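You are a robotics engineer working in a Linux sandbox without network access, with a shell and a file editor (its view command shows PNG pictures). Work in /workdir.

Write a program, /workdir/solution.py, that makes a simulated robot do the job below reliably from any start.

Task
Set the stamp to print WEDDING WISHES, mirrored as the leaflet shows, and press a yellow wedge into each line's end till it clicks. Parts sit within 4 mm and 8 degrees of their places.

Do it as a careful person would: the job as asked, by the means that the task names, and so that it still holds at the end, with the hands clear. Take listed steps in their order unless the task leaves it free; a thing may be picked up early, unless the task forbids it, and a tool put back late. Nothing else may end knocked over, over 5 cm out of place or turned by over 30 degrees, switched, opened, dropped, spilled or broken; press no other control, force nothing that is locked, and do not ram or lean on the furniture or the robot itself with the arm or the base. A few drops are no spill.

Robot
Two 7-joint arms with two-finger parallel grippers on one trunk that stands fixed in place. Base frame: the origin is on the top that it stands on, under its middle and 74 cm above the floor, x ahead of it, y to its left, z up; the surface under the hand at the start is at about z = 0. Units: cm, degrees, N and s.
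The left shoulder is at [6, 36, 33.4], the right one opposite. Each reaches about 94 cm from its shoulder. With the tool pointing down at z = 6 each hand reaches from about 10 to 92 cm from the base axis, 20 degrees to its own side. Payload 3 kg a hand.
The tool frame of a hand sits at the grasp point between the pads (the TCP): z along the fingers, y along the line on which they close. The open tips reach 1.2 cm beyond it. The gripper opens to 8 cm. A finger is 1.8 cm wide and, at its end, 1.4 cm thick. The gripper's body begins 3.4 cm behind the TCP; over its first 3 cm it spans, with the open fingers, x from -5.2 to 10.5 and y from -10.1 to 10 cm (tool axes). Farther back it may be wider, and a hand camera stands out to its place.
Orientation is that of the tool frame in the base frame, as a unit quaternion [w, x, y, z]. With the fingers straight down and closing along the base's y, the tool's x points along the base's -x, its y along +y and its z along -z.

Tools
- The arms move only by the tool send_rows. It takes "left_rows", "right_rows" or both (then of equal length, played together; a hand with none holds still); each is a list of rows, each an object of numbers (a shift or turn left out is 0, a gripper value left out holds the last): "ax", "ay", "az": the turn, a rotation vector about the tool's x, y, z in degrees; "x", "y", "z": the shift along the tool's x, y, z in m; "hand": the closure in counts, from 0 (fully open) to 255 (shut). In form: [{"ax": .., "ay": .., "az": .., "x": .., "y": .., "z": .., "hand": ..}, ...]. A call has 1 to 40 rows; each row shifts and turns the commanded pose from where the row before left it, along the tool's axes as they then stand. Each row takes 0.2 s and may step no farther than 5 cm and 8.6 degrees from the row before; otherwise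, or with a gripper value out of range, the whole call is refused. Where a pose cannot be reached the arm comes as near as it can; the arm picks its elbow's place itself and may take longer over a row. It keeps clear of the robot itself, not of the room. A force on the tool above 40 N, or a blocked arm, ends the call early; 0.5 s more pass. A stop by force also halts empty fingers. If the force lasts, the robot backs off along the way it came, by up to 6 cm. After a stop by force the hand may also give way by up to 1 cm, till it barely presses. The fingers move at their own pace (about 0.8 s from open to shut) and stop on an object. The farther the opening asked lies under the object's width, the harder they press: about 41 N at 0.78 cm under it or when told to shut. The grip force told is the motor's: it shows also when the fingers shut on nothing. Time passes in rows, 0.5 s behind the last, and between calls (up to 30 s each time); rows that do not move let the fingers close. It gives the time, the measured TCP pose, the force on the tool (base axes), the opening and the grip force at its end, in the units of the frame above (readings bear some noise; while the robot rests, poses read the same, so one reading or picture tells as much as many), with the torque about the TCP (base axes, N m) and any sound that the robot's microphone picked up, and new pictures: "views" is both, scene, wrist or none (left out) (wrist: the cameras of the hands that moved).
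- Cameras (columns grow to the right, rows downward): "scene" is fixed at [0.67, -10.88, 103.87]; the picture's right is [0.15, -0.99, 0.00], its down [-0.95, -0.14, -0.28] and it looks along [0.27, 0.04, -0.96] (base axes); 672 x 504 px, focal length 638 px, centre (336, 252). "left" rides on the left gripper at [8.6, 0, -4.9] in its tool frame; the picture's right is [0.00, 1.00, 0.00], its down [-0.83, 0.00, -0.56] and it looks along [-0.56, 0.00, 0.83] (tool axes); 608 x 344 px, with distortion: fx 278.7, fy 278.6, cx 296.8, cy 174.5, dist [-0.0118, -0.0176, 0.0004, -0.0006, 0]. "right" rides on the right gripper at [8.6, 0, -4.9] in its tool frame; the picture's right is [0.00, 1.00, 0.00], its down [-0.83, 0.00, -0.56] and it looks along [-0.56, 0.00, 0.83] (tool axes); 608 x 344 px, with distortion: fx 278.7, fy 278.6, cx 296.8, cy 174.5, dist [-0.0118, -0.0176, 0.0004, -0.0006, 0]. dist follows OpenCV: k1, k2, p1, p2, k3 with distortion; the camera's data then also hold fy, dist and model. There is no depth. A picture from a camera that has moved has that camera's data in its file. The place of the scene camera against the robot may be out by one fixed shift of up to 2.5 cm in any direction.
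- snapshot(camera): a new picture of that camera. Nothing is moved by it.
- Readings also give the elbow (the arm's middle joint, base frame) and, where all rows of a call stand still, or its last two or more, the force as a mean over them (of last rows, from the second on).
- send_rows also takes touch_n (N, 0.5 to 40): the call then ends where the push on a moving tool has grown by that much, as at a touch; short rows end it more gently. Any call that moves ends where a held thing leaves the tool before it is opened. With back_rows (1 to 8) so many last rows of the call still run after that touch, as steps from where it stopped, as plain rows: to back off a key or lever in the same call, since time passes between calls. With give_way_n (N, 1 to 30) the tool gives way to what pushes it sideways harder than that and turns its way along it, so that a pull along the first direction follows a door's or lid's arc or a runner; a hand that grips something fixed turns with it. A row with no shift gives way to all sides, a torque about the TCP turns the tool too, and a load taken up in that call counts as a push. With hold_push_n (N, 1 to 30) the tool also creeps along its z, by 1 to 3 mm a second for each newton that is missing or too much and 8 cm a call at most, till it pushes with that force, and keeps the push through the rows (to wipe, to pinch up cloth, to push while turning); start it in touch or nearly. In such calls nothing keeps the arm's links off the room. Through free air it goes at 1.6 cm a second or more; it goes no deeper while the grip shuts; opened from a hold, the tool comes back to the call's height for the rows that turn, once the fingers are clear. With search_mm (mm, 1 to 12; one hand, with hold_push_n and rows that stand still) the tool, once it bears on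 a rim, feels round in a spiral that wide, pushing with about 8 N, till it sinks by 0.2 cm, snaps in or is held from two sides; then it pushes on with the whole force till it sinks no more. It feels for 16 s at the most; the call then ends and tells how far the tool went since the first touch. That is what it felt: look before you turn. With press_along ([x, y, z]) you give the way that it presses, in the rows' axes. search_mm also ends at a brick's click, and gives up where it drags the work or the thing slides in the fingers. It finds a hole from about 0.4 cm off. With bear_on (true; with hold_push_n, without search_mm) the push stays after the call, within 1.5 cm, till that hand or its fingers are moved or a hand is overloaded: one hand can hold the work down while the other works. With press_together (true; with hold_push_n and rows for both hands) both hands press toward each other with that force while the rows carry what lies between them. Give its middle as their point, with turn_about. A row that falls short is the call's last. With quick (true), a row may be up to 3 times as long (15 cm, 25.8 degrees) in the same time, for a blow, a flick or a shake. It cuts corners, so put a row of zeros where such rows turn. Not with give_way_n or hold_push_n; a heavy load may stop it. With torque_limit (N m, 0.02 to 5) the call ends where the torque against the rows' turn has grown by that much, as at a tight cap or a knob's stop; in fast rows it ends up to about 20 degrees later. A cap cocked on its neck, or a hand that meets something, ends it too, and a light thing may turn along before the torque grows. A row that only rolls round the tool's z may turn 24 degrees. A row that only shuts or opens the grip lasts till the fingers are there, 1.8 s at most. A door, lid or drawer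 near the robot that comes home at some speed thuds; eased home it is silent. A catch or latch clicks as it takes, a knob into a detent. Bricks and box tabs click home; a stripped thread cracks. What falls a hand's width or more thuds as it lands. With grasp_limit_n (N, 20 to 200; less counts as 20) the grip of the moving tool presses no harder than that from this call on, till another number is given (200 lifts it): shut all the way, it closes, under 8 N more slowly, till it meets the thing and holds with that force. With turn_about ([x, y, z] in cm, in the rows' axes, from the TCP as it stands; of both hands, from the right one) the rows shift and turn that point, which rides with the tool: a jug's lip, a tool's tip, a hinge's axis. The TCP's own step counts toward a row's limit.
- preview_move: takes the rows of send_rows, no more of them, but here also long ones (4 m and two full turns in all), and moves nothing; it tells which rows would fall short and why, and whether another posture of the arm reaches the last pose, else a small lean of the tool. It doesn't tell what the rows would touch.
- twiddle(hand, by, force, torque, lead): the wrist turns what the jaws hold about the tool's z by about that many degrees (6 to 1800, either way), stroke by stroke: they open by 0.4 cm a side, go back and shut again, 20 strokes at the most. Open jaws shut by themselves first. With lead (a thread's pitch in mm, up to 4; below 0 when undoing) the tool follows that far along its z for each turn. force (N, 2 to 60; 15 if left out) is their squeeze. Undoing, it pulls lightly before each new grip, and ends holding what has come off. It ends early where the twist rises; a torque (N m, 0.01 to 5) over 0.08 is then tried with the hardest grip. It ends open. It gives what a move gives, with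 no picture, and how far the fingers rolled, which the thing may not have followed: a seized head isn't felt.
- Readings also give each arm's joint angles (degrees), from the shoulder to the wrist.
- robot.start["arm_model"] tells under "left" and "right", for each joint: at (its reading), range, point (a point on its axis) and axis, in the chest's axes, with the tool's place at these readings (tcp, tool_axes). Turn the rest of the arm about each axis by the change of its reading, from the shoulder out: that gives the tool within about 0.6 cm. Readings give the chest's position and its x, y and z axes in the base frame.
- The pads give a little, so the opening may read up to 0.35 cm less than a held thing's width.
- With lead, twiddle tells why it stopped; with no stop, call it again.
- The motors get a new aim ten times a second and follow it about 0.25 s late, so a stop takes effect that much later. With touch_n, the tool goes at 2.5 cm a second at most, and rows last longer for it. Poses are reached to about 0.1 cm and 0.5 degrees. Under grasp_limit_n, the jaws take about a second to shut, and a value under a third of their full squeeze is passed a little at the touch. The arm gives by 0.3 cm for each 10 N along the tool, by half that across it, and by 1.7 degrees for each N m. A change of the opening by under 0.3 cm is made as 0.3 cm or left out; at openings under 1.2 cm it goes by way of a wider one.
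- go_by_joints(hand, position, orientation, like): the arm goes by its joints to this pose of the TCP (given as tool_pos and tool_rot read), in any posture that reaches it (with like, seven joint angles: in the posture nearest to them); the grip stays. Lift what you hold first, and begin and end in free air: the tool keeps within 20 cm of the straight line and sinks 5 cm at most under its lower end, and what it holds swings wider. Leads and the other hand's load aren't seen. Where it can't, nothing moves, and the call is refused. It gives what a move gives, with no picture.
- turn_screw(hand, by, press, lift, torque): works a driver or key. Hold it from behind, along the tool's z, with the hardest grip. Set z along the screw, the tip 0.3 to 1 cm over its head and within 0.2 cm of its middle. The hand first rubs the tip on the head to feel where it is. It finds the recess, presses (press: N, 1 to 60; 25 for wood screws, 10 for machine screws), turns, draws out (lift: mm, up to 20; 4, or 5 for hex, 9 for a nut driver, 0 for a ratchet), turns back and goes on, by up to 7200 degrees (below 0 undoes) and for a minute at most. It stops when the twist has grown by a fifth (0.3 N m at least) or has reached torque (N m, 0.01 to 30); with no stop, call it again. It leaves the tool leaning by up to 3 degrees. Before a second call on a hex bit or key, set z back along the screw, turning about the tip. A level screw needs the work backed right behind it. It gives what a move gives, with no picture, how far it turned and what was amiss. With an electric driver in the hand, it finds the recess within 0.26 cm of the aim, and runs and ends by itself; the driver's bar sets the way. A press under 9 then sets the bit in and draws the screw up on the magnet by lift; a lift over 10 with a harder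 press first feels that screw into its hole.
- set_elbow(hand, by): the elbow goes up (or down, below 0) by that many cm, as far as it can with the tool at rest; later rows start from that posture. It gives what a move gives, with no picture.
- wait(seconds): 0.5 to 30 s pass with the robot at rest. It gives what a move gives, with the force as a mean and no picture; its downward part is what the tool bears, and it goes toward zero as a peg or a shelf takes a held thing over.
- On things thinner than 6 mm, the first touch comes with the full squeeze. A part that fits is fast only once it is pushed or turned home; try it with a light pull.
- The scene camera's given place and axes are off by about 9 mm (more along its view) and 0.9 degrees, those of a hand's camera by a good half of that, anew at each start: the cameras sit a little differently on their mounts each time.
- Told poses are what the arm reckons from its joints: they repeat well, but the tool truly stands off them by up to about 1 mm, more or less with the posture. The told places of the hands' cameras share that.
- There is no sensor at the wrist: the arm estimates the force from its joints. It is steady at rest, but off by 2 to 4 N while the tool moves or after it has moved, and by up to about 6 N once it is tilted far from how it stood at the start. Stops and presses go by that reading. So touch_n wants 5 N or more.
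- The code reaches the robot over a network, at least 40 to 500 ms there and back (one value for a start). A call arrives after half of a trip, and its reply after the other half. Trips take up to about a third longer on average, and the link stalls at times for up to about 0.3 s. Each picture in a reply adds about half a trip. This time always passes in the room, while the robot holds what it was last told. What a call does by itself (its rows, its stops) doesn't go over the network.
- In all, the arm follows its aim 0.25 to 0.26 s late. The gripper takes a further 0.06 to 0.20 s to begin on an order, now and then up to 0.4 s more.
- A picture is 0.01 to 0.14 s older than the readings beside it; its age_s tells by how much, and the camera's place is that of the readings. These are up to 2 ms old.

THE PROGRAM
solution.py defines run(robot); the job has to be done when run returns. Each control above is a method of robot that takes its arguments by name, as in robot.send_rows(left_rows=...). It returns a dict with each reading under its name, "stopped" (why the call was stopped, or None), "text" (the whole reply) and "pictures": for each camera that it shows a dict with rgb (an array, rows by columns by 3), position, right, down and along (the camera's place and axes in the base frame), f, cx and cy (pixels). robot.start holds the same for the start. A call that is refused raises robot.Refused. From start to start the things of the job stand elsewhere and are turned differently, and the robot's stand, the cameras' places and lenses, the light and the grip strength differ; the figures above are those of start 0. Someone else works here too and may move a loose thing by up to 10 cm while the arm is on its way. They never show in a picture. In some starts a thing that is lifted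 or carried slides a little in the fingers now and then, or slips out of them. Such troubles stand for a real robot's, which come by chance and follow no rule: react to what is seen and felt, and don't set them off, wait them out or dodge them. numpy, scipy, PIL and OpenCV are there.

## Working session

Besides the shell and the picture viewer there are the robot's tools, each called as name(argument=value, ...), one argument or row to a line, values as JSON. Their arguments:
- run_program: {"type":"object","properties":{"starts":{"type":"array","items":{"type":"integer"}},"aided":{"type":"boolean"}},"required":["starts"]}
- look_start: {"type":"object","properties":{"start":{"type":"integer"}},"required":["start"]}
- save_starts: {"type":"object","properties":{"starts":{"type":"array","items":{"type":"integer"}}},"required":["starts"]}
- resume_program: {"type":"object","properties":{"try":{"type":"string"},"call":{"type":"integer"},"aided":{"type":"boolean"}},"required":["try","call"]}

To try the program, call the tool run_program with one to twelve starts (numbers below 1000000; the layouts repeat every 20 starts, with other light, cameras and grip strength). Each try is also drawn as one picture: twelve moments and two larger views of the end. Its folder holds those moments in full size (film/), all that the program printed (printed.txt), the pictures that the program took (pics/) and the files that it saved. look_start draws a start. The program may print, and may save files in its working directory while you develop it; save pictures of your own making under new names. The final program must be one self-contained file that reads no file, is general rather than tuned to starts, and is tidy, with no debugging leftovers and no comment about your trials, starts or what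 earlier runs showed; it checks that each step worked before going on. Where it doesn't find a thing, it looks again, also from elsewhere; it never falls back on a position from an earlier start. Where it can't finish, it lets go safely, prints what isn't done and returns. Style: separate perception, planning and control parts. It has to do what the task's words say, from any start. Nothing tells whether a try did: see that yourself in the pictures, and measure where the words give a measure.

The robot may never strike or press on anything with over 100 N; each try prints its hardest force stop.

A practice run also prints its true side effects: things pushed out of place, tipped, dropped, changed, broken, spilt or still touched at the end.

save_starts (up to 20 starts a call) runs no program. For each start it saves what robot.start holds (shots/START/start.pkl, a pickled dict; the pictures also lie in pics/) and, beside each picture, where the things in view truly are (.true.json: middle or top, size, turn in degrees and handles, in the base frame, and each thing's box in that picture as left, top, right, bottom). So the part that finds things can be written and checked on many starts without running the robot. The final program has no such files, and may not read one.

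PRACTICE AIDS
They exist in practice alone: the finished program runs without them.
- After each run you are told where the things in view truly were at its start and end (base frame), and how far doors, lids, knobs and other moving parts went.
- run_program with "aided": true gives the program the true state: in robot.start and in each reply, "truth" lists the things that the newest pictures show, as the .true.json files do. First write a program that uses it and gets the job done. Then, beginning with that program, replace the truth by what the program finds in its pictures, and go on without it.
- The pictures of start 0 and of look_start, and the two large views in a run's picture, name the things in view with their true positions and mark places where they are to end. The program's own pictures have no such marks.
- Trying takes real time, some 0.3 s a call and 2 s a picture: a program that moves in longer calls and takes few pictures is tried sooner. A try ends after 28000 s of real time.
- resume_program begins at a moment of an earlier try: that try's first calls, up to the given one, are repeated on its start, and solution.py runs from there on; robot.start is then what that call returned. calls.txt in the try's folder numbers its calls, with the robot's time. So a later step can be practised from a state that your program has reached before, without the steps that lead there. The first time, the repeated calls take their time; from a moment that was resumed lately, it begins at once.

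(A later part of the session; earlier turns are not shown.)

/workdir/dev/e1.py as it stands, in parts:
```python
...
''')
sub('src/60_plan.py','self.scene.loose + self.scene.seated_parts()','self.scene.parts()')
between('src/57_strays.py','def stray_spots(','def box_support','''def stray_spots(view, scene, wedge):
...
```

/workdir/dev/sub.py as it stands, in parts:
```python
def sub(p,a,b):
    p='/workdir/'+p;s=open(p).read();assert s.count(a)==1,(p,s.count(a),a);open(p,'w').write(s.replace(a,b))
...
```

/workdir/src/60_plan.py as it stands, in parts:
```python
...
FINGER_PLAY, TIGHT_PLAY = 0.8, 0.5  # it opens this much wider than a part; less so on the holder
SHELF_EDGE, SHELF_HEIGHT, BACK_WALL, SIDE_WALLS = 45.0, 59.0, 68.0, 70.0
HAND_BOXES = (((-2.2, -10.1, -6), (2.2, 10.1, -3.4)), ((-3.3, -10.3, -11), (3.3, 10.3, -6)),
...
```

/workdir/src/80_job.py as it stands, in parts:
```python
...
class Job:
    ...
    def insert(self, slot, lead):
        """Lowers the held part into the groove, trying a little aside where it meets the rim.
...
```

View /workdir/tmp/g.png

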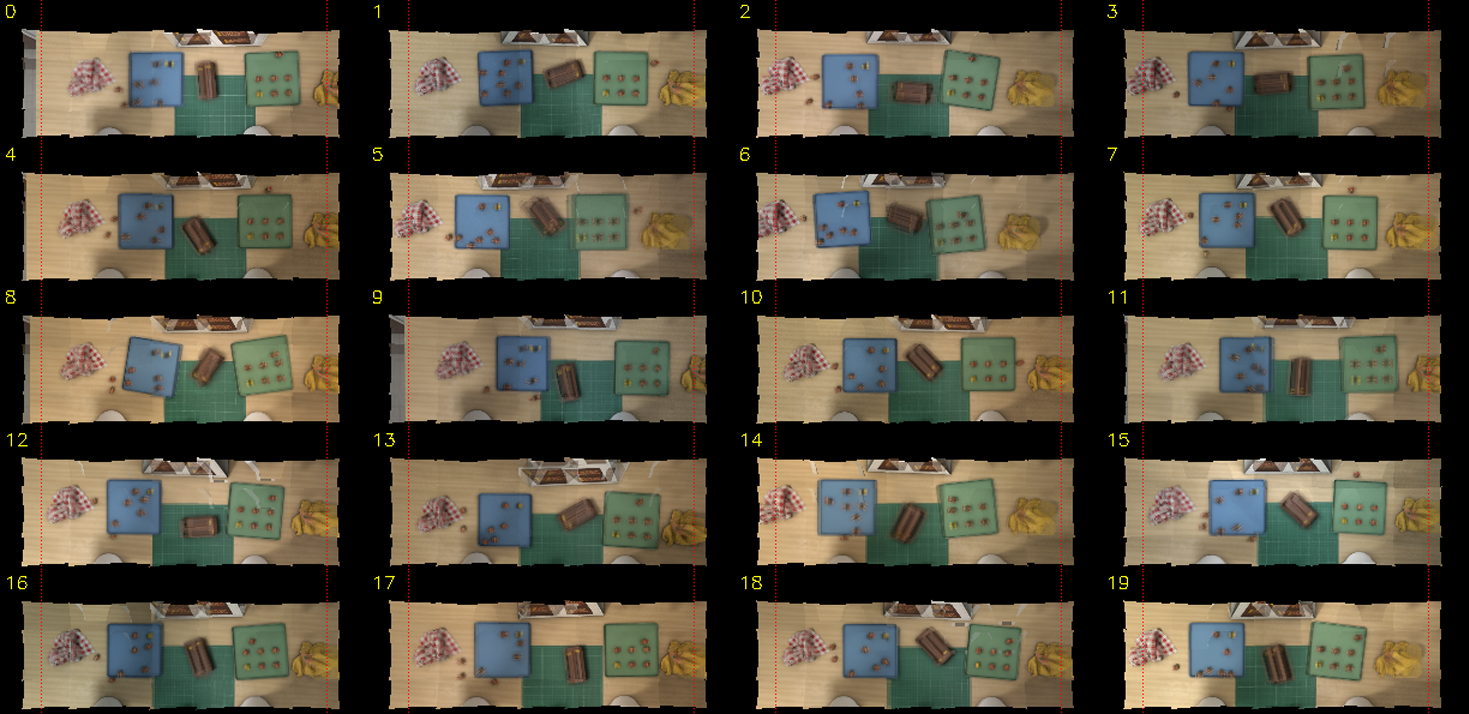

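```bash
cd /workdir && python3 - <<'E'
import sys; sys.path.insert(0,'dev')
from sub import *
sub('src/60_plan.py','45.0, 59.0, 68.0, 70.0','45.0, 59.0, 68.0, 75.0')
E
sed -n 140,260p src/10_basics.py; cat src/20_view.py | sed -n 1,100p; sed -n 135,200p src/20_view.py; cat src/25_fit.py src/30_holder.py
```

```text
    frame = squared(frame, UP)
    return shifted(frame, UP * (level - corners(frame, size)[:, 2].min()))


def finger_corners(opening, side):
    """The corners of one finger in the tool frame, as two convex pieces."""
    sections = ((1.2, 0.9, 0.0, 1.4), (-0.9, 0.95, 0.0, 1.6), (-3.4, 1.1, 1.0, 2.8))
    rings = [[(x, side * (opening / 2 + y), z) for x in (-half, half) for y in (inner, outer)]
             for z, half, inner, outer in sections]
    return [np.array(rings[0] + rings[1]), np.array(rings[1] + rings[2])]


@dataclass(eq=False)
class Part:
    """A letter block or a wedge. A block that hides its type goes by a letter that is missing."""
    kind: str
    pose: np.ndarray
    score: float = 0.0

    @property
    def size(self):
        return size_of(self.kind)

    @property
    def upright(self):
        return lean_of(self.pose) < 8

    def carried_by(self, frame):
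        """This part, given in a frame, as seen from outside of that frame."""
        return Part(self.kind, frame @ self.pose, self.score)


def list_slots():
    """The parts as they are to sit in the holder's frame, in the order of the job."""
    letters, wedges = [], []
    for word, y, length in LINES:
        for k, letter in enumerate(word):
            x = length / 2 - (k + 0.5) * BLOCK_SIZE[0]
            letters.append(Part(letter, pose((x, y, GROOVE_FLOOR + BLOCK_SIZE[2] / 2))))
        wedges.append(Part(WEDGE, pose((-len(word) * BLOCK_SIZE[0] / 2, y, GROOVE_FLOOR + WEDGE_SIZE[2] / 2))))
    return letters + wedges


SLOTS = list_slots()


# =====================================================================================
# Perception
# =====================================================================================

class Lens:
    """A hand camera's optics, and the correction of its told place on the hand."""

    def __init__(self, picture):
        self.focal = np.array([picture["f"], picture.get("fy", picture["f"])])
        self.centre = np.array([picture["cx"], picture["cy"]])
        self.dist = np.asarray(picture.get("dist", np.zeros(5)), float)
        self.correction = np.eye(4)
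        self.floor = 0.0  # the table's height as this arm reckons it, taken off all its poses
        rows, columns = picture["rgb"].shape[:2]
        pixels = np.stack(np.meshgrid(np.arange(columns), np.arange(rows)), -1).astype(float)
        matrix = np.array([[self.focal[0], 0, self.centre[0]],
                           [0, self.focal[1], self.centre[1]], [0, 0, 1]])
        flat = cv2.undistortPoints(pixels.reshape(-1, 1, 2), matrix, self.dist)
        self.rays = np.dstack([flat.reshape(rows, columns, 2), np.ones((rows, columns))])

    def project(self, points):
        """Pixels of points in the camera's frame; those out of its field land far outside."""
        depth = np.maximum(points[..., 2], 0.3)
        x, y = points[..., 0] / depth, points[..., 1] / depth
        k1, k2, p1, p2, k3 = self.dist
        r2 = np.minimum(x * x + y * y, 2.0)
        radial = 1 + r2 * (k1 + r2 * (k2 + r2 * k3))
        x, y = (x * radial + 2 * p1 * x * y + p2 * (r2 + 2 * x * x),
                y * radial + p1 * (r2 + 2 * y * y) + 2 * p2 * x * y)
        return np.stack([x, y], -1) * self.focal + self.centre


def sample(image, pixels):
    """The image's values at pixels of any shape, zero outside it."""
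    flat = np.clip(pixels, -1e4, 1e4).reshape(-1, 2).astype(np.float32)
    padded = np.pad(flat, ((0, -len(flat) % 256 + 256), (0, 0))).reshape(-1, 256, 2)
    values = cv2.remap(image, padded[..., 0], padded[..., 1], cv2.INTER_LINEAR)
    return values.reshape(-1, *image.shape[2:])[:len(flat)].reshape(
        *pixels.shape[:-1], *image.shape[2:])


class View:
    """One picture of a hand camera, with the state of that hand."""

    def __init__(self, picture, lens, tool, opening):
        self.lens, self.told_tool, self.opening = lens, tool, opening
        self.rgb = cv2.GaussianBlur(picture["rgb"].astype(np.float32), (0, 0), 0.6)
        axes = np.array([picture["right"], picture["down"], picture["along"]], float).T
        self.told_camera = pose(picture["position"], Rotation.from_matrix(axes).as_rotvec(degrees=True))
        self.held = None  # the corners of what the fingers hold, in the tool frame

    @property
    def tool(self):
        return shifted(self.told_tool, -self.lens.floor * UP)

    @property
    def camera(self):
        return shifted(self.told_camera @ self.lens.correction, -self.lens.floor * UP)

    @property
    def eye(self):
        return self.camera[:3, 3]

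    @cached_property
    def redness(self):
        red, green, _ = cv2.split(self.rgb)
        return (red - green) / (red + green + 20)

    @cached_property
    def yellowness(self):
        red, green, blue = cv2.split(self.rgb)
        warm = np.minimum(red, green)
        return (warm - blue) / (warm + blue + 20)

    def project(self, points):
        return self.lens.project(transform(inverse(self.camera), points))

    def toward(self, point, height):
        """Where the line of sight to a point is at this height."""
        return point + (self.eye - point) * (height - point[2]) / (self.eye[2] - point[2])

    def before(self, point, solids):
        """Those of the solids that are nearer to the eye than a point."""
        return [solid for solid in solids if np.linalg.norm(solid.mean(0) - self.eye) < np.linalg.norm(point - self.eye)]

    def free_mask(self, solids=(), margin=3, with_held=True):
        """One where neither the hand, nor what it holds, nor the given convex solids show."""
        pieces = finger_corners(self.opening, 1) + finger_corners(self.opening, -1)
        if with_held and self.held is not None:
            pieces.append(self.held)
        hidden = np.zeros(self.rgb.shape[:2], np.uint8)
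        for solid in [transform(self.tool, piece) for piece in pieces] + list(solids):
            if transform(inverse(self.camera), solid)[:, 2].min() > 0.5:
                outline = np.clip(self.project(solid), -3000, 3000).round().astype(np.int32)
                cv2.fillConvexPoly(hidden, cv2.convexHull(outline), 1)
        hidden[[0, -1]] = hidden[:, [0, -1]] = 1
        hidden = cv2.dilate(hidden, np.ones((2 * margin + 1, 2 * margin + 1), np.uint8))
        return 1 - hidden.astype(np.float32)



# ---- Fitting poses ----

def soften(errors):
    """Shrinks large errors, so that their squares add up to a Cauchy loss."""
    return np.sign(errors) * np.sqrt(np.log1p(errors ** 2))


def gauss_newton(errors, x, steps, rounds=8):
    """Minimises the sum of squared errors, with derivatives taken over the given steps."""
    now = errors(x)
    for _ in range(rounds):
        slopes = np.array([(errors(x + step) - now) / step.sum() for step in np.diag(steps)]).T
        change = -np.linalg.lstsq(slopes, now, rcond=None)[0]
        for share in (1.0, 0.4, 0.1):
            then = errors(x + share * change)
            if then @ then < now @ now:
                break
        else:
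            return x
        x, now = x + share * change, then
        if np.all(np.abs(share * change) < 0.15 * steps):
            break
    return x


class Freedom:
    """The ways in which a pose may differ from a guess: spread tells how far, for three shifts
    and three turns along the axes of a frame (the base's if none); zero holds that one fixed."""

    def __init__(self, guess, spread, axes=None):
        self.free = np.flatnonzero(spread)
        self.spread = np.asarray(spread, float)[self.free]
        self.steps = np.array([0.03, 0.03, 0.03, 1.0, 1.0, 1.0])[self.free]
        self.pivot = pose(guess[:3, 3], (0, 0, 0) if axes is None else turn_of(axes))
        self.local = inverse(self.pivot) @ guess
        self.start = np.zeros(len(self.free))

    def __call__(self, x):
        full = np.zeros(6)
        full[self.free] = x
        return self.pivot @ pose(full[:3], full[3:]) @ self.local

    def solve(self, errors, x):
        """The values at which the errors of the pose, and its difference, are least."""
        return gauss_newton(lambda x: np.r_[errors(self(x)), x / self.spread], x, self.steps)


# ---- The holder, by its edges ----

@dataclass
class Edges:
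    """Sample points on a thing's edges in its own frame, each with the edge's direction and
    the direction across it in which the brightness falls (if polar) or merely changes."""
    points: np.ndarray
    along: np.ndarray
    across: np.ndarray
    polar: np.ndarray

    def __getitem__(self, chosen):
        return Edges(self.points[chosen], self.along[chosen], self.across[chosen],
                     self.polar[chosen])


def match_edges(view, frame, edges, free, reach):
    """Looks across each edge for its best place within so many pixels. Gives the edges' points,
    the pixels found, the normals in the picture, and the share of edges that were found."""
    def pixels(points):
        return view.project(transform(frame, points))

    at = pixels(edges.points)
    tangent = unit(pixels(edges.points + 0.01 * edges.along) - at)
    normal = np.c_[-tangent[:, 1], tangent[:, 0]]
    normal *= np.sign(((pixels(edges.points + 0.01 * edges.across) - at) * normal).sum(1))[:, None]
    steps = np.arange(-reach - 1, reach + 1.01, 0.5)
    track = at[:, None] + steps[:, None] * normal[:, None]
    profile = np.log(np.mean([sample(view.rgb, track + k * tangent[:, None])
                              for k in (-2, -1, 0, 1, 2)], 0) + 25)
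    linear = np.exp(profile)
    change = (linear[:, 4:] - linear[:, :-4]) / linear.mean((1, 2), keepdims=True)
    strength = np.where(edges.polar[:, None], -change.sum(-1) / 1.7, np.linalg.norm(change, axis=-1))
    strength *= sample(free, track[:, 2:-2]) > 0.99
    best, rows = strength.argmax(1), np.arange(len(at))
    inner = best.clip(1, strength.shape[1] - 2)
    before, peak, after = (strength[rows, inner + k] for k in (-1, 0, 1))
    offset = steps[inner + 2] + 0.25 * (before - after) / np.minimum(before - 2 * peak + after, -1e-6)
    visible = sample(free, at) > 0.99
    found = visible & (best == inner) & (peak > 0.06) & (before != 0) & (after != 0)
    matched = (at + offset[:, None] * normal)[found]
    return edges.points[found], matched, normal[found], int(visible.sum())


def holder_edges(holder, eye):
    """The edges of the holder's top that show sharply from this eye point."""
    rows = []
    rims = [(0.0, HOLDER_SIZE[:2], 1.1, 1)]
    rims += [(y, np.array([length, GROOVE_WIDTH]), 0.3, -1) for _, y, length in LINES]
    for y, size, corner, outward in rims:
        for axis, side in itertools.product((0, 1), (-1, 1)):
            span = size[1 - axis] / 2 - corner
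            normal, along = side * np.eye(3)[axis], np.eye(3)[1 - axis]
            for t in np.linspace(-span, span, int(span * 3) + 3):
                point = np.array([0, y, HOLDER_SIZE[2]]) + normal * size[axis] / 2 + along * t
                rows.append((*point, *along, *(normal * outward), outward))
    rows = np.array(rows)
    points, across, outer = rows[:, :3], rows[:, 6:9], rows[:, 9] > 0
    facing = (unit(transform(inverse(holder), eye) - points) * across).sum(1)
    wall_shows = facing > 0.12
    return Edges(points, rows[:, 3:6], across, wall_shows)[wall_shows | outer & (facing < -0.03)]


def match_holder(view, holder, contents, reach):
    solids = [corners(holder @ part.pose, part.size + 0.1) for part in contents]
    return match_edges(view, holder, holder_edges(holder, view.eye), view.free_mask(solids), reach)


def edge_errors(views, frame, matches):
    """How many pixels the edges of a thing at this pose lie off those that were found."""
    return np.concatenate([((view.project(transform(frame, points)) - pixels) * normals).sum(1)
                           for view, (points, pixels, normals, _) in zip(views, matches)])


def agreement(views, frame, matches, within=0.9):
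    agreeing = np.sum(np.abs(edge_errors(views, frame, matches)) < within)
    return agreeing / max(sum(match[3] for match in matches), 1)


def fit_holder(views, guess, contents=(), slack=0.03, level=3.0, reaches=(12, 8, 5, 3, 2.5)):
    """Fits the holder's pose to its edges. Gives the pose and the share of edges that agree.
    It may be off by level along the table, and by slack out of its plane."""
    freedom = Freedom(guess, (level, level, slack, 3 * slack, 3 * slack, 7 * level))
    x = freedom.start
    for reach in reaches:
        matches = [match_holder(view, freedom(x), contents, reach) for view in views]
        if sum(len(match[0]) for match in matches) < 20:
            return guess, 0.0
        x = freedom.solve(lambda frame: soften(edge_errors(views, frame, matches) / max(0.4, reach / 5)), x)
    return freedom(x), agreement(views, freedom(x), matches)


def seek_holder(views, guess, contents=(), slack=0.03):
    """Fits the holder from ever farther starts round the guess, till one fits well."""
    best = (guess, 0.0)
    for start in sorted(itertools.product((-1.8, -0.9, 0, 0.9, 1.8), repeat=2), key=np.linalg.norm):
        fit = fit_holder(views, guess @ pose((*start, 0)), contents, slack)
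        best = fit if fit[1] > best[1] else best
        if best[1] > 0.85:
            break
    return best


def pinkness(view):
    """High on the holder's red-brown wood, low on the table, the mat and the trays."""
    red, green, blue = cv2.split(view.rgb)
    tint = (red - green) / (red + green + 20) - 0.6 * (green - blue) / (green + blue + 20)
    return np.clip(tint, -0.03, 0.12)


def views_of(views, holder):
    """The views that show most of the holder, those with the fullest sight first."""
    top = transform(holder, Plan(-HOLDER_SIZE / 2, HOLDER_SIZE / 2, HOLDER_SIZE[2], 1).points)
    shares = [sample(view.free_mask(), view.project(top)).mean() for view in views]
    order = np.argsort([0.003 * np.linalg.norm(view.eye - holder[:3, 3]) - share
                        for view, share in zip(views, shares)])
    return [views[k] for k in order if shares[k] > 0.6]


def find_holder(views, leaflet, contents=(), slack=0.5):
    """Searches the views for the holder. Gives its pose, or None."""
    plan = Plan((2, -50), (62, 50), HOLDER_SIZE[2], 2)
    image, seen = plan.blend(views, pinkness)
    image[~seen] = 0.02
    allowed = leaflet.distance(plan.points * [1, 1, 0]) > 3.5
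    guess, _ = find_rectangle(plan, image, HOLDER_SIZE[:2], np.arange(0, 180, 4), allowed)
    showing = views_of(views, guess)[:1]
    if not showing:
        return None
    holder, share = max((seek_holder(showing, guess @ flat_pose((0, 0, 0), flip), contents, slack)
                         for flip in (0, 180)), key=lambda fit: fit[1])
    return flat_pose(holder[:3, 3] * [1, 1, 0], yaw_of(holder)) if share > 0.6 else None


def calibrate(views, holder):
    """Corrects the place of one hand's camera from its views of the holder, and gives the holder's
    pose. Where the views disagree, as when the holder was moved meanwhile, it gives None."""
    lens = views[0].lens
    matches = [match_holder(view, seek_holder([view], holder, slack=1.0)[0], (), 2.5) for view in views]

    def placed(x):
        lens.correction = pose(x[:3], x[3:6])
        return holder @ pose(x[6:9], (0, 0, x[9]))

    x = np.zeros(10)
    for scale in (10.0, 2.0, 0.7):
        x = least_squares(lambda x: np.r_[edge_errors(views, placed(x), matches), x[:6] * scale], x,
                          loss="cauchy", f_scale=scale).x
    holder = placed(x)
    if abs(holder[2, 3]) > 0.8 or any(agreement([view], holder, [match], 2.5) < 0.6 for view, match in zip(views, matches)):
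        lens.correction = np.eye(4)
        return None
    lens.floor = holder[2, 3]
    return shifted(holder, -lens.floor * UP)
```

```bash
cd /workdir && cat src/35_font.py src/40_parts.py
```

```text
# ---- Letter blocks and wedges, by drawing them and comparing the drawing with the picture ----

# The strokes of the mirrored type as seen from above, in the part frame.
STROKE_WIDTH = 0.275
STROKES = {
    "D": [[(0.46, -0.75), (0.46, 0.75), (-0.07, 0.75), (-0.41, 0.55), (-0.54, 0.0), (-0.41, -0.55),
           (-0.07, -0.75), (0.46, -0.75)]],
    "E": [[(-0.45, 0.75), (0.46, 0.75), (0.46, -0.75), (-0.45, -0.75)], [(0.46, 0.0), (-0.3, 0.0)]],
    "G": [[(-0.47, 0.6), (-0.2, 0.77), (0.15, 0.77), (0.42, 0.55), (0.54, 0.05), (0.44, -0.49),
           (0.17, -0.74), (-0.2, -0.75), (-0.52, -0.56), (-0.52, -0.07), (-0.1, -0.06)]],
    "H": [[(-0.49, 0.75), (-0.49, -0.75)], [(0.49, 0.75), (0.49, -0.75)], [(-0.49, 0.0), (0.49, 0.0)]],
    "I": [[(0.0, 0.75), (0.0, -0.75)], [(-0.24, 0.75), (0.24, 0.75)], [(-0.24, -0.75), (0.24, -0.75)]],
    "N": [[(0.49, -0.74), (0.49, 0.74), (-0.49, -0.74), (-0.49, 0.74)]],
    "S": [[(-0.45, 0.58), (-0.19, 0.76), (0.23, 0.75), (0.48, 0.5), (0.39, 0.16), (-0.39, -0.16),
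           (-0.48, -0.5), (-0.23, -0.75), (0.19, -0.76), (0.45, -0.58)]],
    "W": [[(-0.58, 0.74), (-0.3, -0.74), (0.0, 0.32), (0.3, -0.74), (0.58, 0.74)]],
}
REVERSIBLE = ("H", "I", "N", "S", WEDGE)  # these are the same after half a turn
GLYPH_SCALE, GLYPH_REACH = 40, 2.5


def glyph_distances(strokes):
    """A map of the distance from the type's outline, below zero on the type."""
    grid = Plan((-GLYPH_REACH,) * 2, (GLYPH_REACH,) * 2, 0, GLYPH_SCALE).points[..., :2]
    nearest = np.min([rod_distance(grid, start, end)
                      for stroke in strokes for start, end in zip(stroke, stroke[1:])], 0)
    return (nearest - STROKE_WIDTH / 2).astype(np.float32)


GLYPHS = {letter: glyph_distances(strokes) for letter, strokes in STROKES.items()}
WEDGE_TAPER = 0.1
WEDGE_OUTLINE = np.array([(x * (0.6 - narrowing), y * 1.1, z) for x in (-1, 1) for y in (-1, 1)
                          for z, narrowing in ((0.9, 0), (-0.4, 0), (-0.9, WEDGE_TAPER))])


def glyph_at(letter, places):
    pixels = ((np.clip(places, -2.4, 2.4) + GLYPH_REACH) * GLYPH_SCALE).astype(np.float32)
    return cv2.remap(GLYPHS[letter], pixels[..., 0], pixels[..., 1], cv2.INTER_LINEAR)


def standardise(values, weights):
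    values = (values - np.sum(values * weights ** 2) / np.sum(weights ** 2)) * weights
    return values.ravel() / (np.linalg.norm(values) + 1e-6)


class Patch:
    """The piece of a view round a part's coloured area: the red type, or the whole wedge."""

    def __init__(self, view, kind, frame, solids=(), held=False):
        self.view, self.kind, self.to_camera = view, kind, inverse(view.camera)
        wedge = kind == WEDGE
        area = (corners(frame, WEDGE_SIZE + 0.7) if wedge
                else corners(frame @ pose((0, 0, BLOCK_SIZE[2] / 2 - RELIEF)), BLOCK_SIZE * [1, 1, 0]))
        facing = unit(view.eye - area.mean(0)) @ frame[:3, 2]
        self.scale = view.lens.focal[0] / np.linalg.norm(view.eye - area.mean(0))
        outline = np.clip(view.project(area), -3000, 3000).round().astype(np.int32)
        region = cv2.fillConvexPoly(np.zeros(view.rgb.shape[:2], np.uint8), cv2.convexHull(outline), 1)
        weights = region * view.free_mask(view.before(frame[:3, 3], solids), 1 if held else 3, not held)
        whole = max(cv2.contourArea(cv2.convexHull(outline)), 40)
        self.usable = weights.sum() > (0.3 if held else 0.7) * whole and (wedge or facing > 0.2)
        if self.usable:
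            left, top, width, height = cv2.boundingRect(cv2.dilate(region, np.ones((7, 7), np.uint8)))
            self.window = np.s_[top:top + height, left:left + width]
            self.weights, self.rays = weights[self.window], view.lens.rays[self.window]
            self.colour = (np.clip(view.yellowness[self.window], -0.05, 0.3) if wedge
                           else np.maximum(view.redness[self.window], 0.08))
            self.wanted = standardise(self.colour, self.weights)

    def draw(self, frame):
        """How much of each pixel the colour covers with the part at this pose."""
        local = self.to_camera @ frame
        if self.kind == WEDGE:
            outline = transform(local, WEDGE_OUTLINE)
            outline = (outline[:, :2] / outline[:, 2:]).astype(np.float32)
            outline = cv2.convexHull(outline)[:, 0]
            inward = unit(np.roll(outline, -1, 0) - outline) @ [[0, 1], [-1, 0]]
            depth = (self.rays[..., :2] @ inward.T - (outline * inward).sum(1)).min(-1)
            depth *= self.view.lens.focal[0]
        else:
            eye, rays = inverse(local)[:3, 3], self.rays @ local[:3, :3]
            slopes = rays[..., :2] / np.minimum(rays[..., 2:], -1e-3)
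            levels = BLOCK_SIZE[2] / 2 - RELIEF * np.array([0, 0.45, 0.9])
            depth = -self.scale * np.min([glyph_at(self.kind, eye[:2] + slopes * (level - eye[2]))
                                          for level in levels], 0)
        return cv2.GaussianBlur(np.clip(0.5 + depth / 1.5, 0, 1), (0, 0), 1.0)

    def errors(self, frame):
        return standardise(self.draw(frame), self.weights) - self.wanted

    def score(self, frame):
        """The correlation with the picture; zero where the colours are not those of a part."""
        cover = self.draw(frame)
        on, off = (cover > 0.6) & (self.weights > 0), (cover < 0.2) & (self.weights > 0)
        if min(on.sum(), off.sum()) < 8 or self.colour[on].mean() - self.colour[off].mean() < 0.09:
            return 0.0
        _, green, blue = self.view.rgb[self.window][off].mean(0)
        if self.kind != WEDGE and green - blue < 0.045 * (green + blue):
            return 0.0
        return float(standardise(cover, self.weights) @ self.wanted)


def fit_part(views, kind, guess, spread, solids=(), held=False, axes=None):
    """Fits a part's pose to the views. Gives a Part with its score."""
    freedom = Freedom(guess, spread, axes)
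    x, patches = freedom.start, []
    for _ in range(2):
        patches = [Patch(view, kind, freedom(x), solids, held) for view in views]
        patches = [patch for patch in patches if patch.usable]
        if not patches:
            return Part(kind, guess, 0.0)
        x = freedom.solve(lambda frame: np.concatenate([20 * p.errors(frame) for p in patches]), x)
    return Part(kind, freedom(x), float(np.mean([patch.score(freedom(x)) for patch in patches])))


def turned_glyphs():
    """Every letter at every tenth degree, as rows to correlate a 2.6 cm wide patch with."""
    grid = Plan((-1.3, -1.3), (1.31, 1.31), 0, 10).points
    disc = (np.linalg.norm(grid, axis=-1) < 1.25).astype(float)
    names = [(letter, yaw) for letter in GLYPHS
             for yaw in range(0, 180 if letter in REVERSIBLE else 360, 10)]
    drawn = [glyph_at(letter, transform(flat_pose((0, 0, 0), -yaw), grid)[..., :2]) for letter, yaw in names]
    rows = [standardise(cv2.GaussianBlur(np.clip(0.5 - 10 * d, 0, 1), (0, 0), 1.0), disc) for d in drawn]
    return grid, disc, names, np.array(rows)


GLYPH_GRID, GLYPH_DISC, GLYPH_NAMES, GLYPH_ROWS = turned_glyphs()


def guess_letters(view, face, reach=0.3):
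    """The likeliest letters on a face (a frame at the type's level), as (score, letter, pose)."""
    shifts = Plan((-reach, -reach), (reach + 0.01, reach + 0.01), 0, 10).points.reshape(-1, 3)
    pixels = view.project(transform(face, GLYPH_GRID + shifts[:, None, None]))
    patches = sample(np.maximum(view.redness, 0.12), pixels)
    scores = np.array([standardise(patch, GLYPH_DISC) for patch in patches]) @ GLYPH_ROWS.T
    guesses = {}
    for k in np.argsort(scores.max(0)):
        letter, yaw = GLYPH_NAMES[k]
        middle = shifts[scores[:, k].argmax()] - UP * (BLOCK_SIZE[2] - RELIEF) / 2
        guesses[letter] = (scores[:, k].max(), letter, face @ flat_pose(middle, yaw))
    return sorted(guesses.values(), key=lambda guess: -guess[0])


def colour_spots(view, excess, height, least):
    """Points at the given height round which the view shows a part-sized spot of a colour."""
    reach = 1.25 * (view.eye[2] - height) + 3
    plan = Plan(view.eye - reach, view.eye + reach, height, 5)
    image, seen = plan.draw(view, excess)
    image = image * seen
    near = cv2.GaussianBlur(image, (0, 0), 0.8 * plan.scale)
    peaks = (near == cv2.dilate(near, np.ones((9, 9), np.uint8))) & (near > least)
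    return plan.points[peaks & (np.linalg.norm((plan.points - view.eye)[..., :2], axis=-1) < reach)]
```

```bash
cd /workdir && cat src/55_find.py src/45_boxes.py src/57_strays.py
```

```text
# ---- Finding the parts ----

LEVEL_FREEDOM = (1, 1, 0, 0, 0, 20)


def face_colour(view, frame, size):
    """The mean colour of the middle of a box's upper face."""
    points = transform(frame, CORNER_SIGNS * size * 0.22) * [1, 1, 0]
    top = corners(frame, size)[:, 2].max()
    return sample(view.rgb, view.project(points + top * UP)).mean(0)


def is_yellow(colour):
    red, green, blue = colour
    return blue < 0.64 * green and 0.97 * green < red < 1.45 * green


def letter_at(view, spot, solids=()):
    """The upright block whose type lies about at this point."""
    guesses = guess_letters(view, pose(spot))
    fits = [fit_part([view], letter, frame, LEVEL_FREEDOM, solids)
            for score, letter, frame in guesses[:2] if score > max(0.6, guesses[0][0] - 0.12)]
    return max((part for part in fits if part.score > 0.92), key=lambda part: part.score, default=None)


def refine_wedge(view, guess, spread=LEVEL_FREEDOM, solids=()):
    """Fits a wedge by its colour, then by its edges. Gives None where that is no wedge."""
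    rough = fit_part([view], WEDGE, guess, LEVEL_FREEDOM, solids)
    fine = fit_box([view], WEDGE, rough.pose, spread, solids, reaches=(3, 2.5, 2))
    fits = rough.score > 0.7 and fine.score > (0.45 if rough.score > 0.97 else 0.65)
    if fits and is_yellow(face_colour(view, fine.pose, WEDGE_SIZE)):
        return Part(WEDGE, fine.pose, (rough.score + fine.score) / 2)
    return None


def wedge_at(view, spot, solids=()):
    """The upright wedge whose middle lies about at this point."""
    patch = Patch(view, WEDGE, pose(spot), solids)
    if not patch.usable:
        return None
    score, yaw = max((patch.score(flat_pose(spot, yaw)), yaw) for yaw in range(0, 180, 15))
    return refine_wedge(view, flat_pose(spot, yaw), solids=solids) if score > 0.5 else None


def upright_parts(view, scene):
    """The loose upright parts that one view shows on the table and the trays."""
    found = []
    searches = ((letter_at, np.clip(view.redness - 0.22, 0, 0.3), 0.008, BLOCK_SIZE[2] - RELIEF / 2),
                (wedge_at, np.clip(view.yellowness - 0.2, 0, 0.1), 0.012, WEDGE_SIZE[2] / 2))
    for identify, excess, least, rise in searches:
        for spot in colour_spots(view, excess, rise + TRAY_FLOOR / 2, least):
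            clear = all(np.linalg.norm(part.pose[:2, 3] - spot[:2]) > 2 for part in found)
            if clear and scene.may_hold_part(spot) and scene.from_holder(spot) > 0.5:
                part = identify(view, view.toward(spot, rise + scene.level_at(spot)))
                found += [part] if part else []
    return found


def merge_sightings(parts):
    """Keeps the best of the sightings at each place."""
    merged = []
    for part in sorted(parts, key=lambda part: (part.kind == WEDGE, -part.score)):
        if all(gap(part.pose, other.pose) > 1.5 for other in merged):
            merged.append(part)
    return merged


def locate_loose(view, part, scene):
    """Measures anew a loose part that should be near where it was. Gives None if it isn't."""
    solids = [corners(other.pose, other.size) for other in scene.parts() if gap(other.pose, part.pose) > 1.5]
    if not part.upright or scene.on_holder(part):
        found = fit_box([view], part.kind, part.pose, (0.3, 0.3, 0, 0, 0, 5), solids)
        return found if found.score > 0.4 else None
    level = flat_pose(part.pose[:3, 3], yaw_of(part.pose))
    if part.kind == WEDGE:
        found = refine_wedge(view, level, solids=solids)
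    else:
        found = letter_at(view, level[:3, 3] + UP * (BLOCK_SIZE[2] - RELIEF) / 2, solids)
    if found is None or found.kind != part.kind:
        return None
    if part.kind in REVERSIBLE and found.pose[:3, 0] @ part.pose[:3, 0] < 0:
        found.pose = found.pose @ flat_pose((0, 0, 0), 180)
    return found if found.pose[:3, 0] @ part.pose[:3, 0] > np.cos(np.radians(20)) else None


def locate_held(view, part):
    """Measures how a part that is held upright lies in the fingers. Gives it in the tool frame,
    or None. Its shift across the line of sight shows best; a large one is a slide downward."""
    guess, sight = view.tool @ part.pose, view.tool @ pose(turn=(0, -52, 0))
    across, along = sight[:3, 0], sight[:3, 2]
    fit = max((fit_part([view], part.kind, shifted(guess, shift * across), (0.3, 0.05, 0, 0, 0, 0), held=True, axes=sight)
               for shift in (0, 0.3, -0.3, 0.6)), key=lambda fit: fit.score)
    shift = (fit.pose - guess)[:3, 3] @ across
    if shift > 0.2:
        fit = fit_part([view], part.kind, shifted(fit.pose, 0.6 * shift * along), (0.3, 0.05, 0.02, 0, 2, 0), held=True, axes=sight)
    good = fit.score > (0.7 if part.kind == WEDGE else 0.86) and abs(shift) < 0.65
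    return fit.carried_by(inverse(view.tool)) if good else None


def locate_seated(view, slot, holder):
    """Measures the part that should sit in a slot. Gives it in the holder's frame, or None."""
    guess = holder @ slot.pose
    if slot.kind == WEDGE:
        return slot if is_yellow(face_colour(view, guess, WEDGE_SIZE)) else None
    fit = fit_part([view], slot.kind, guess, (0.4, 0.05, 0.02, 1, 1, 2), axes=holder).carried_by(inverse(holder))
    off = inverse(slot.pose) @ fit.pose
    return fit if fit.score > 0.88 and np.abs(off[:3, 3]).max() < 0.7 and lean_of(off) < 6 else None


# ---- Parts that don't show their type, by their edges ----

def box_edges(kind, eye):
    """The edges of a part's body that show from an eye point in its own frame."""
    size = size_of(kind) - (kind != WEDGE) * RELIEF * UP
    centre = (size - size_of(kind)) / 2
    rows, axes = [], np.eye(3)
    for axis, first, second in itertools.product(range(3), (-1, 1), (-1, 1)):
        a, b = first * axes[(axis + 1) % 3], second * axes[(axis + 2) % 3]
        middle = centre + (a + b) * size / 2
        sight = unit(eye - middle)
        facing = sorted([sight @ a, sight @ b])
        if facing[1] > 0.2 and not -0.03 < facing[0] < 0.2:
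            for t in np.linspace(-0.32, 0.32, 5) * size[axis]:
                rows.append((*(middle + t * axes[axis]), *axes[axis], *np.cross(axes[axis], sight)))
    rows = np.array(rows).reshape(-1, 9)
    if kind == WEDGE:
        rows[:, 0] *= np.interp(rows[:, 2], (-0.9, -0.4), (1 - WEDGE_TAPER / 0.6, 1))
    return Edges(rows[:, :3], rows[:, 3:6], rows[:, 6:], np.zeros(len(rows), bool))


def fit_box(views, kind, guess, spread, solids, reaches=(6, 4, 3, 2)):
    """Fits a part to its edges. Gives a Part whose score is the share of edges that agree."""
    freedom = Freedom(guess, spread)
    masks = [view.free_mask(view.before(guess[:3, 3], solids)) for view in views]
    x = freedom.start
    for reach in reaches:
        frame = freedom(x)
        matches = [match_edges(view, frame, box_edges(kind, transform(inverse(frame), view.eye)), mask, reach)
                   for view, mask in zip(views, masks)]
        if sum(len(match[0]) for match in matches) < 8:
            return Part(kind, guess, 0.0)
        x = freedom.solve(lambda frame: soften(edge_errors(views, frame, matches) / 0.6), x)
    return Part(kind, freedom(x), agreement(views, freedom(x), matches, 0.8))


# ---- Parts that have toppled, or lie where they fell ----

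QUARTER_TURNS = Rotation.create_group("O")


def part_colour(view, wedge):
    """One where the view has a wedge's yellow, or else a block's light wood or red type."""
    _, green, blue = cv2.split(view.rgb)
    wood = (view.redness > 0.035) & (green - blue > 0.05 * (green + blue + 20)) & (view.yellowness < 0.33)
    return (view.yellowness > 0.27 if wedge else wood | (view.redness > 0.3)).astype(np.float32)


def enclosure(image, seen):
    """For each cell of a plan, how strong the weakest of the edges are that lie 4 to 14 cells round it."""
    valid = cv2.erode(seen.astype(np.float32), np.ones((7, 7)))[..., None]
    slopes = [cv2.Sobel(cv2.GaussianBlur(image, (0, 0), 1.0), -1, *order, scale=0.25) * valid
              for order in ((1, 0), (0, 1))]
    strengths = []
    for x, y, _ in map(heading, range(0, 360, 30)):
        ray = cv2.line(np.zeros((31, 31), np.uint8), *[(round(15 + r * x), round(15 + r * y)) for r in (4, 14)], 1)
        strengths.append(cv2.dilate(np.linalg.norm(x * slopes[0] + y * slopes[1], axis=-1), ray, borderValue=0))
    return np.sort(strengths, 0)[:3].mean(0)


def stray_spots(view, scene, wedge):
    """Places where a view shows a small patch of a part's colour that has edges all round it and
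    belongs to no known thing, as (contrast, point)."""
    plan = Plan(view.eye - 28, view.eye + 28, 2.0, 8)
    unknown = view.free_mask([corners(part.pose, part.size + 0.2) for part in scene.parts()], 1)
    unknown *= (pinkness(view) < 0.055) | (cv2.dilate(view.redness, np.ones((7, 7))) > 0.3)
    inside = cv2.blur(plan.draw(view, part_colour(view, wedge) * unknown)[0], (7, 7)) > 0.85
    by_cloth = cv2.dilate(scene.look_up(scene.heights, plan.points), np.ones((41, 41))) > TRAY_RIM + 0.1
    contrast = enclosure(*plan.draw(view, np.log(view.rgb + 25))) * inside * np.where(by_cloth, 0.3, 1)
    contrast = cv2.GaussianBlur(contrast, (0, 0), 2.0)
    peaks = (contrast == cv2.dilate(contrast, np.ones((25, 25)))) & (contrast > 0.05)
    return [(strength, spot) for strength, spot in zip(contrast[peaks], plan.points[peaks])
            if scene.may_hold_part(spot) and scene.leaflet.distance(np.linspace(spot, view.eye, 30)).min() > 0]


def edge_tensor(view):
    """For each pixel the squared slopes of the colours (xx, xy, yy); zero where the sight isn't free."""
    image = cv2.GaussianBlur(np.log(view.rgb + 25), (0, 0), 1.0)
    dx, dy = (cv2.Sobel(image, -1, *order, scale=0.125) for order in ((1, 0), (0, 1)))
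    tensor = np.dstack([(a * b).sum(-1) for a, b in ((dx, dx), (dx, dy), (dy, dy))])
    tensor /= tensor[..., :1] + tensor[..., 2:] + 0.03 ** 2
    return cv2.GaussianBlur(tensor * view.free_mask()[..., None], (0, 0), 1.5)


def box_support(view, tensor, size, middles, turns):
    """For each of many poses of a box, how well the picture's edges run along those of the box."""
    sides = np.array([np.roll((0, a, b), k) for k in range(3) for a in (-1, 1) for b in (-1, 1)])
    axes = turns.as_matrix().transpose(0, 2, 1)
    eye = np.einsum("nij,nj->ni", axes, view.eye - middles)
    shows = (sides * eye[:, None] > size / 2 + 1.0).any(-1)
    ends = [view.project(middles[:, None] + (sides + end * (sides == 0)) * size / 2 @ axes) for end in (-0.6, 0.6)]
    x, y = np.moveaxis(unit(ends[1] - ends[0]), -1, 0)
    xx, xy, yy = np.moveaxis(sample(tensor, np.linspace(*ends, 3)).mean(0), -1, 0)
    return (((y * y - x * x) * (xx - yy) - 4 * x * y * xy) * shows).sum(1) / np.maximum(shows.sum(1), 6)


def seek_box(views, size, spot, heights, others):
    """The pose at which a box fits the views best, with its middle between two heights, near the
    first view's line of sight to a spot, and outside the other parts. Poses are drawn by lot,
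    and the best of them are improved by random steps."""
    lots = np.random.default_rng(0)
    tensors = [edge_tensor(view) for view in views]

    def support(middles, turns):
        clash = sum(box_distance(middles, other.pose, other.size) < size.min() / 2 - 0.25 for other in others)
        return sum(box_support(view, tensor, size, middles, turns) for view, tensor in zip(views, tensors)) - 10 * clash

    middles = views[0].toward(spot, lots.uniform(*heights, (16000, 1))) + lots.normal(0, (0.55, 0.55, 0), (16000, 3))
    resting = Rotation.from_rotvec(lots.uniform(0, 7, (6000, 1)) * UP) * QUARTER_TURNS[lots.integers(24, size=6000)]
    turns = Rotation.concatenate([resting, Rotation.random(10000, lots)])
    best = np.argsort(-support(middles, turns))[:80]
    for step in np.geomspace(0.2, 0.04, 8):
        noise = lots.normal(0, step, (len(best), 25, 6)) * (np.arange(25) > 0)[:, None]
        middles = middles[best.repeat(25)] + noise[..., :3].reshape(-1, 3)
        turns = Rotation.from_rotvec(0.8 * noise[..., 3:].reshape(-1, 3)) * turns[best.repeat(25)]
        scores = support(middles, turns).reshape(-1, 25)
        best = 25 * np.arange(len(best)) + scores.argmax(1)
    return pose(middles[scores.argmax()], turns[scores.argmax()].as_rotvec(degrees=True))


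def share_of(views, feature, points, solids):
    """The mean of a feature at those of the points that the views show; None if they show few."""
    values = []
    for view in views:
        pixels, free = view.project(points), view.free_mask(view.before(points.mean(0), solids))
        values += list(sample(feature(view), pixels)[sample(free, pixels) > 0.99])
    return np.mean(values) if len(values) > len(points) / 2 else None


def type_evidence(views, frame, solids):
    """1 if the views show red type on the block's upper face, -1 if they show bare wood, else 0."""
    face = transform(frame, lattice((-0.55, -0.8, BLOCK_SIZE[2] / 2), (0.55, 0.8, BLOCK_SIZE[2] / 2), 0.1))
    facing = [view for view in views if unit(view.eye - face[0]) @ frame[:3, 2] > 0.3]
    share = share_of(facing, lambda view: (view.redness > 0.24).astype(np.float32), face, solids)
    return 0 if share is None else np.sign(share - 0.1)


def identify_stray(views, kind, spot, scene):
    """Fits a part of this kind, lying any way up, to the view that showed a spot and to views
    from all round it. Gives None where that is no such part."""
    solids = [corners(part.pose, part.size) for part in scene.parts()]
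    relief = (kind != WEDGE) * RELIEF * UP
    heights = (0.5, 5.5 if scene.from_holder(spot) < 2 else 2.3)
    body = seek_box(views, size_of(kind) - relief, spot, heights, scene.parts())
    turns = [pose(turn=turn.as_rotvec(degrees=True)) for turn in QUARTER_TURNS if turn.apply((1, 0, 0)).sum() > 0]
    fits = [fit_box(views, kind, body @ turn @ pose(relief / 2), (0.3, 0.3, 0.3, 8, 8, 8), solids) for turn in turns]
    part = max(fits, key=lambda fit: fit.score - min(tilt_of(fit.pose), 6) / 60
               + (kind != WEDGE and type_evidence(views, fit.pose, solids) / 3))
    core = transform(part.pose, lattice(-0.3 * part.size, 0.3 * part.size, 0.4))
    coloured = share_of(views, lambda view: part_colour(view, kind == WEDGE), core, solids)
    if part.score < 0.45 or not coloured or coloured < 0.78:
        return None
    return Part(kind, squared(part.pose, UP), part.score) if tilt_of(part.pose) < 4 else part
```

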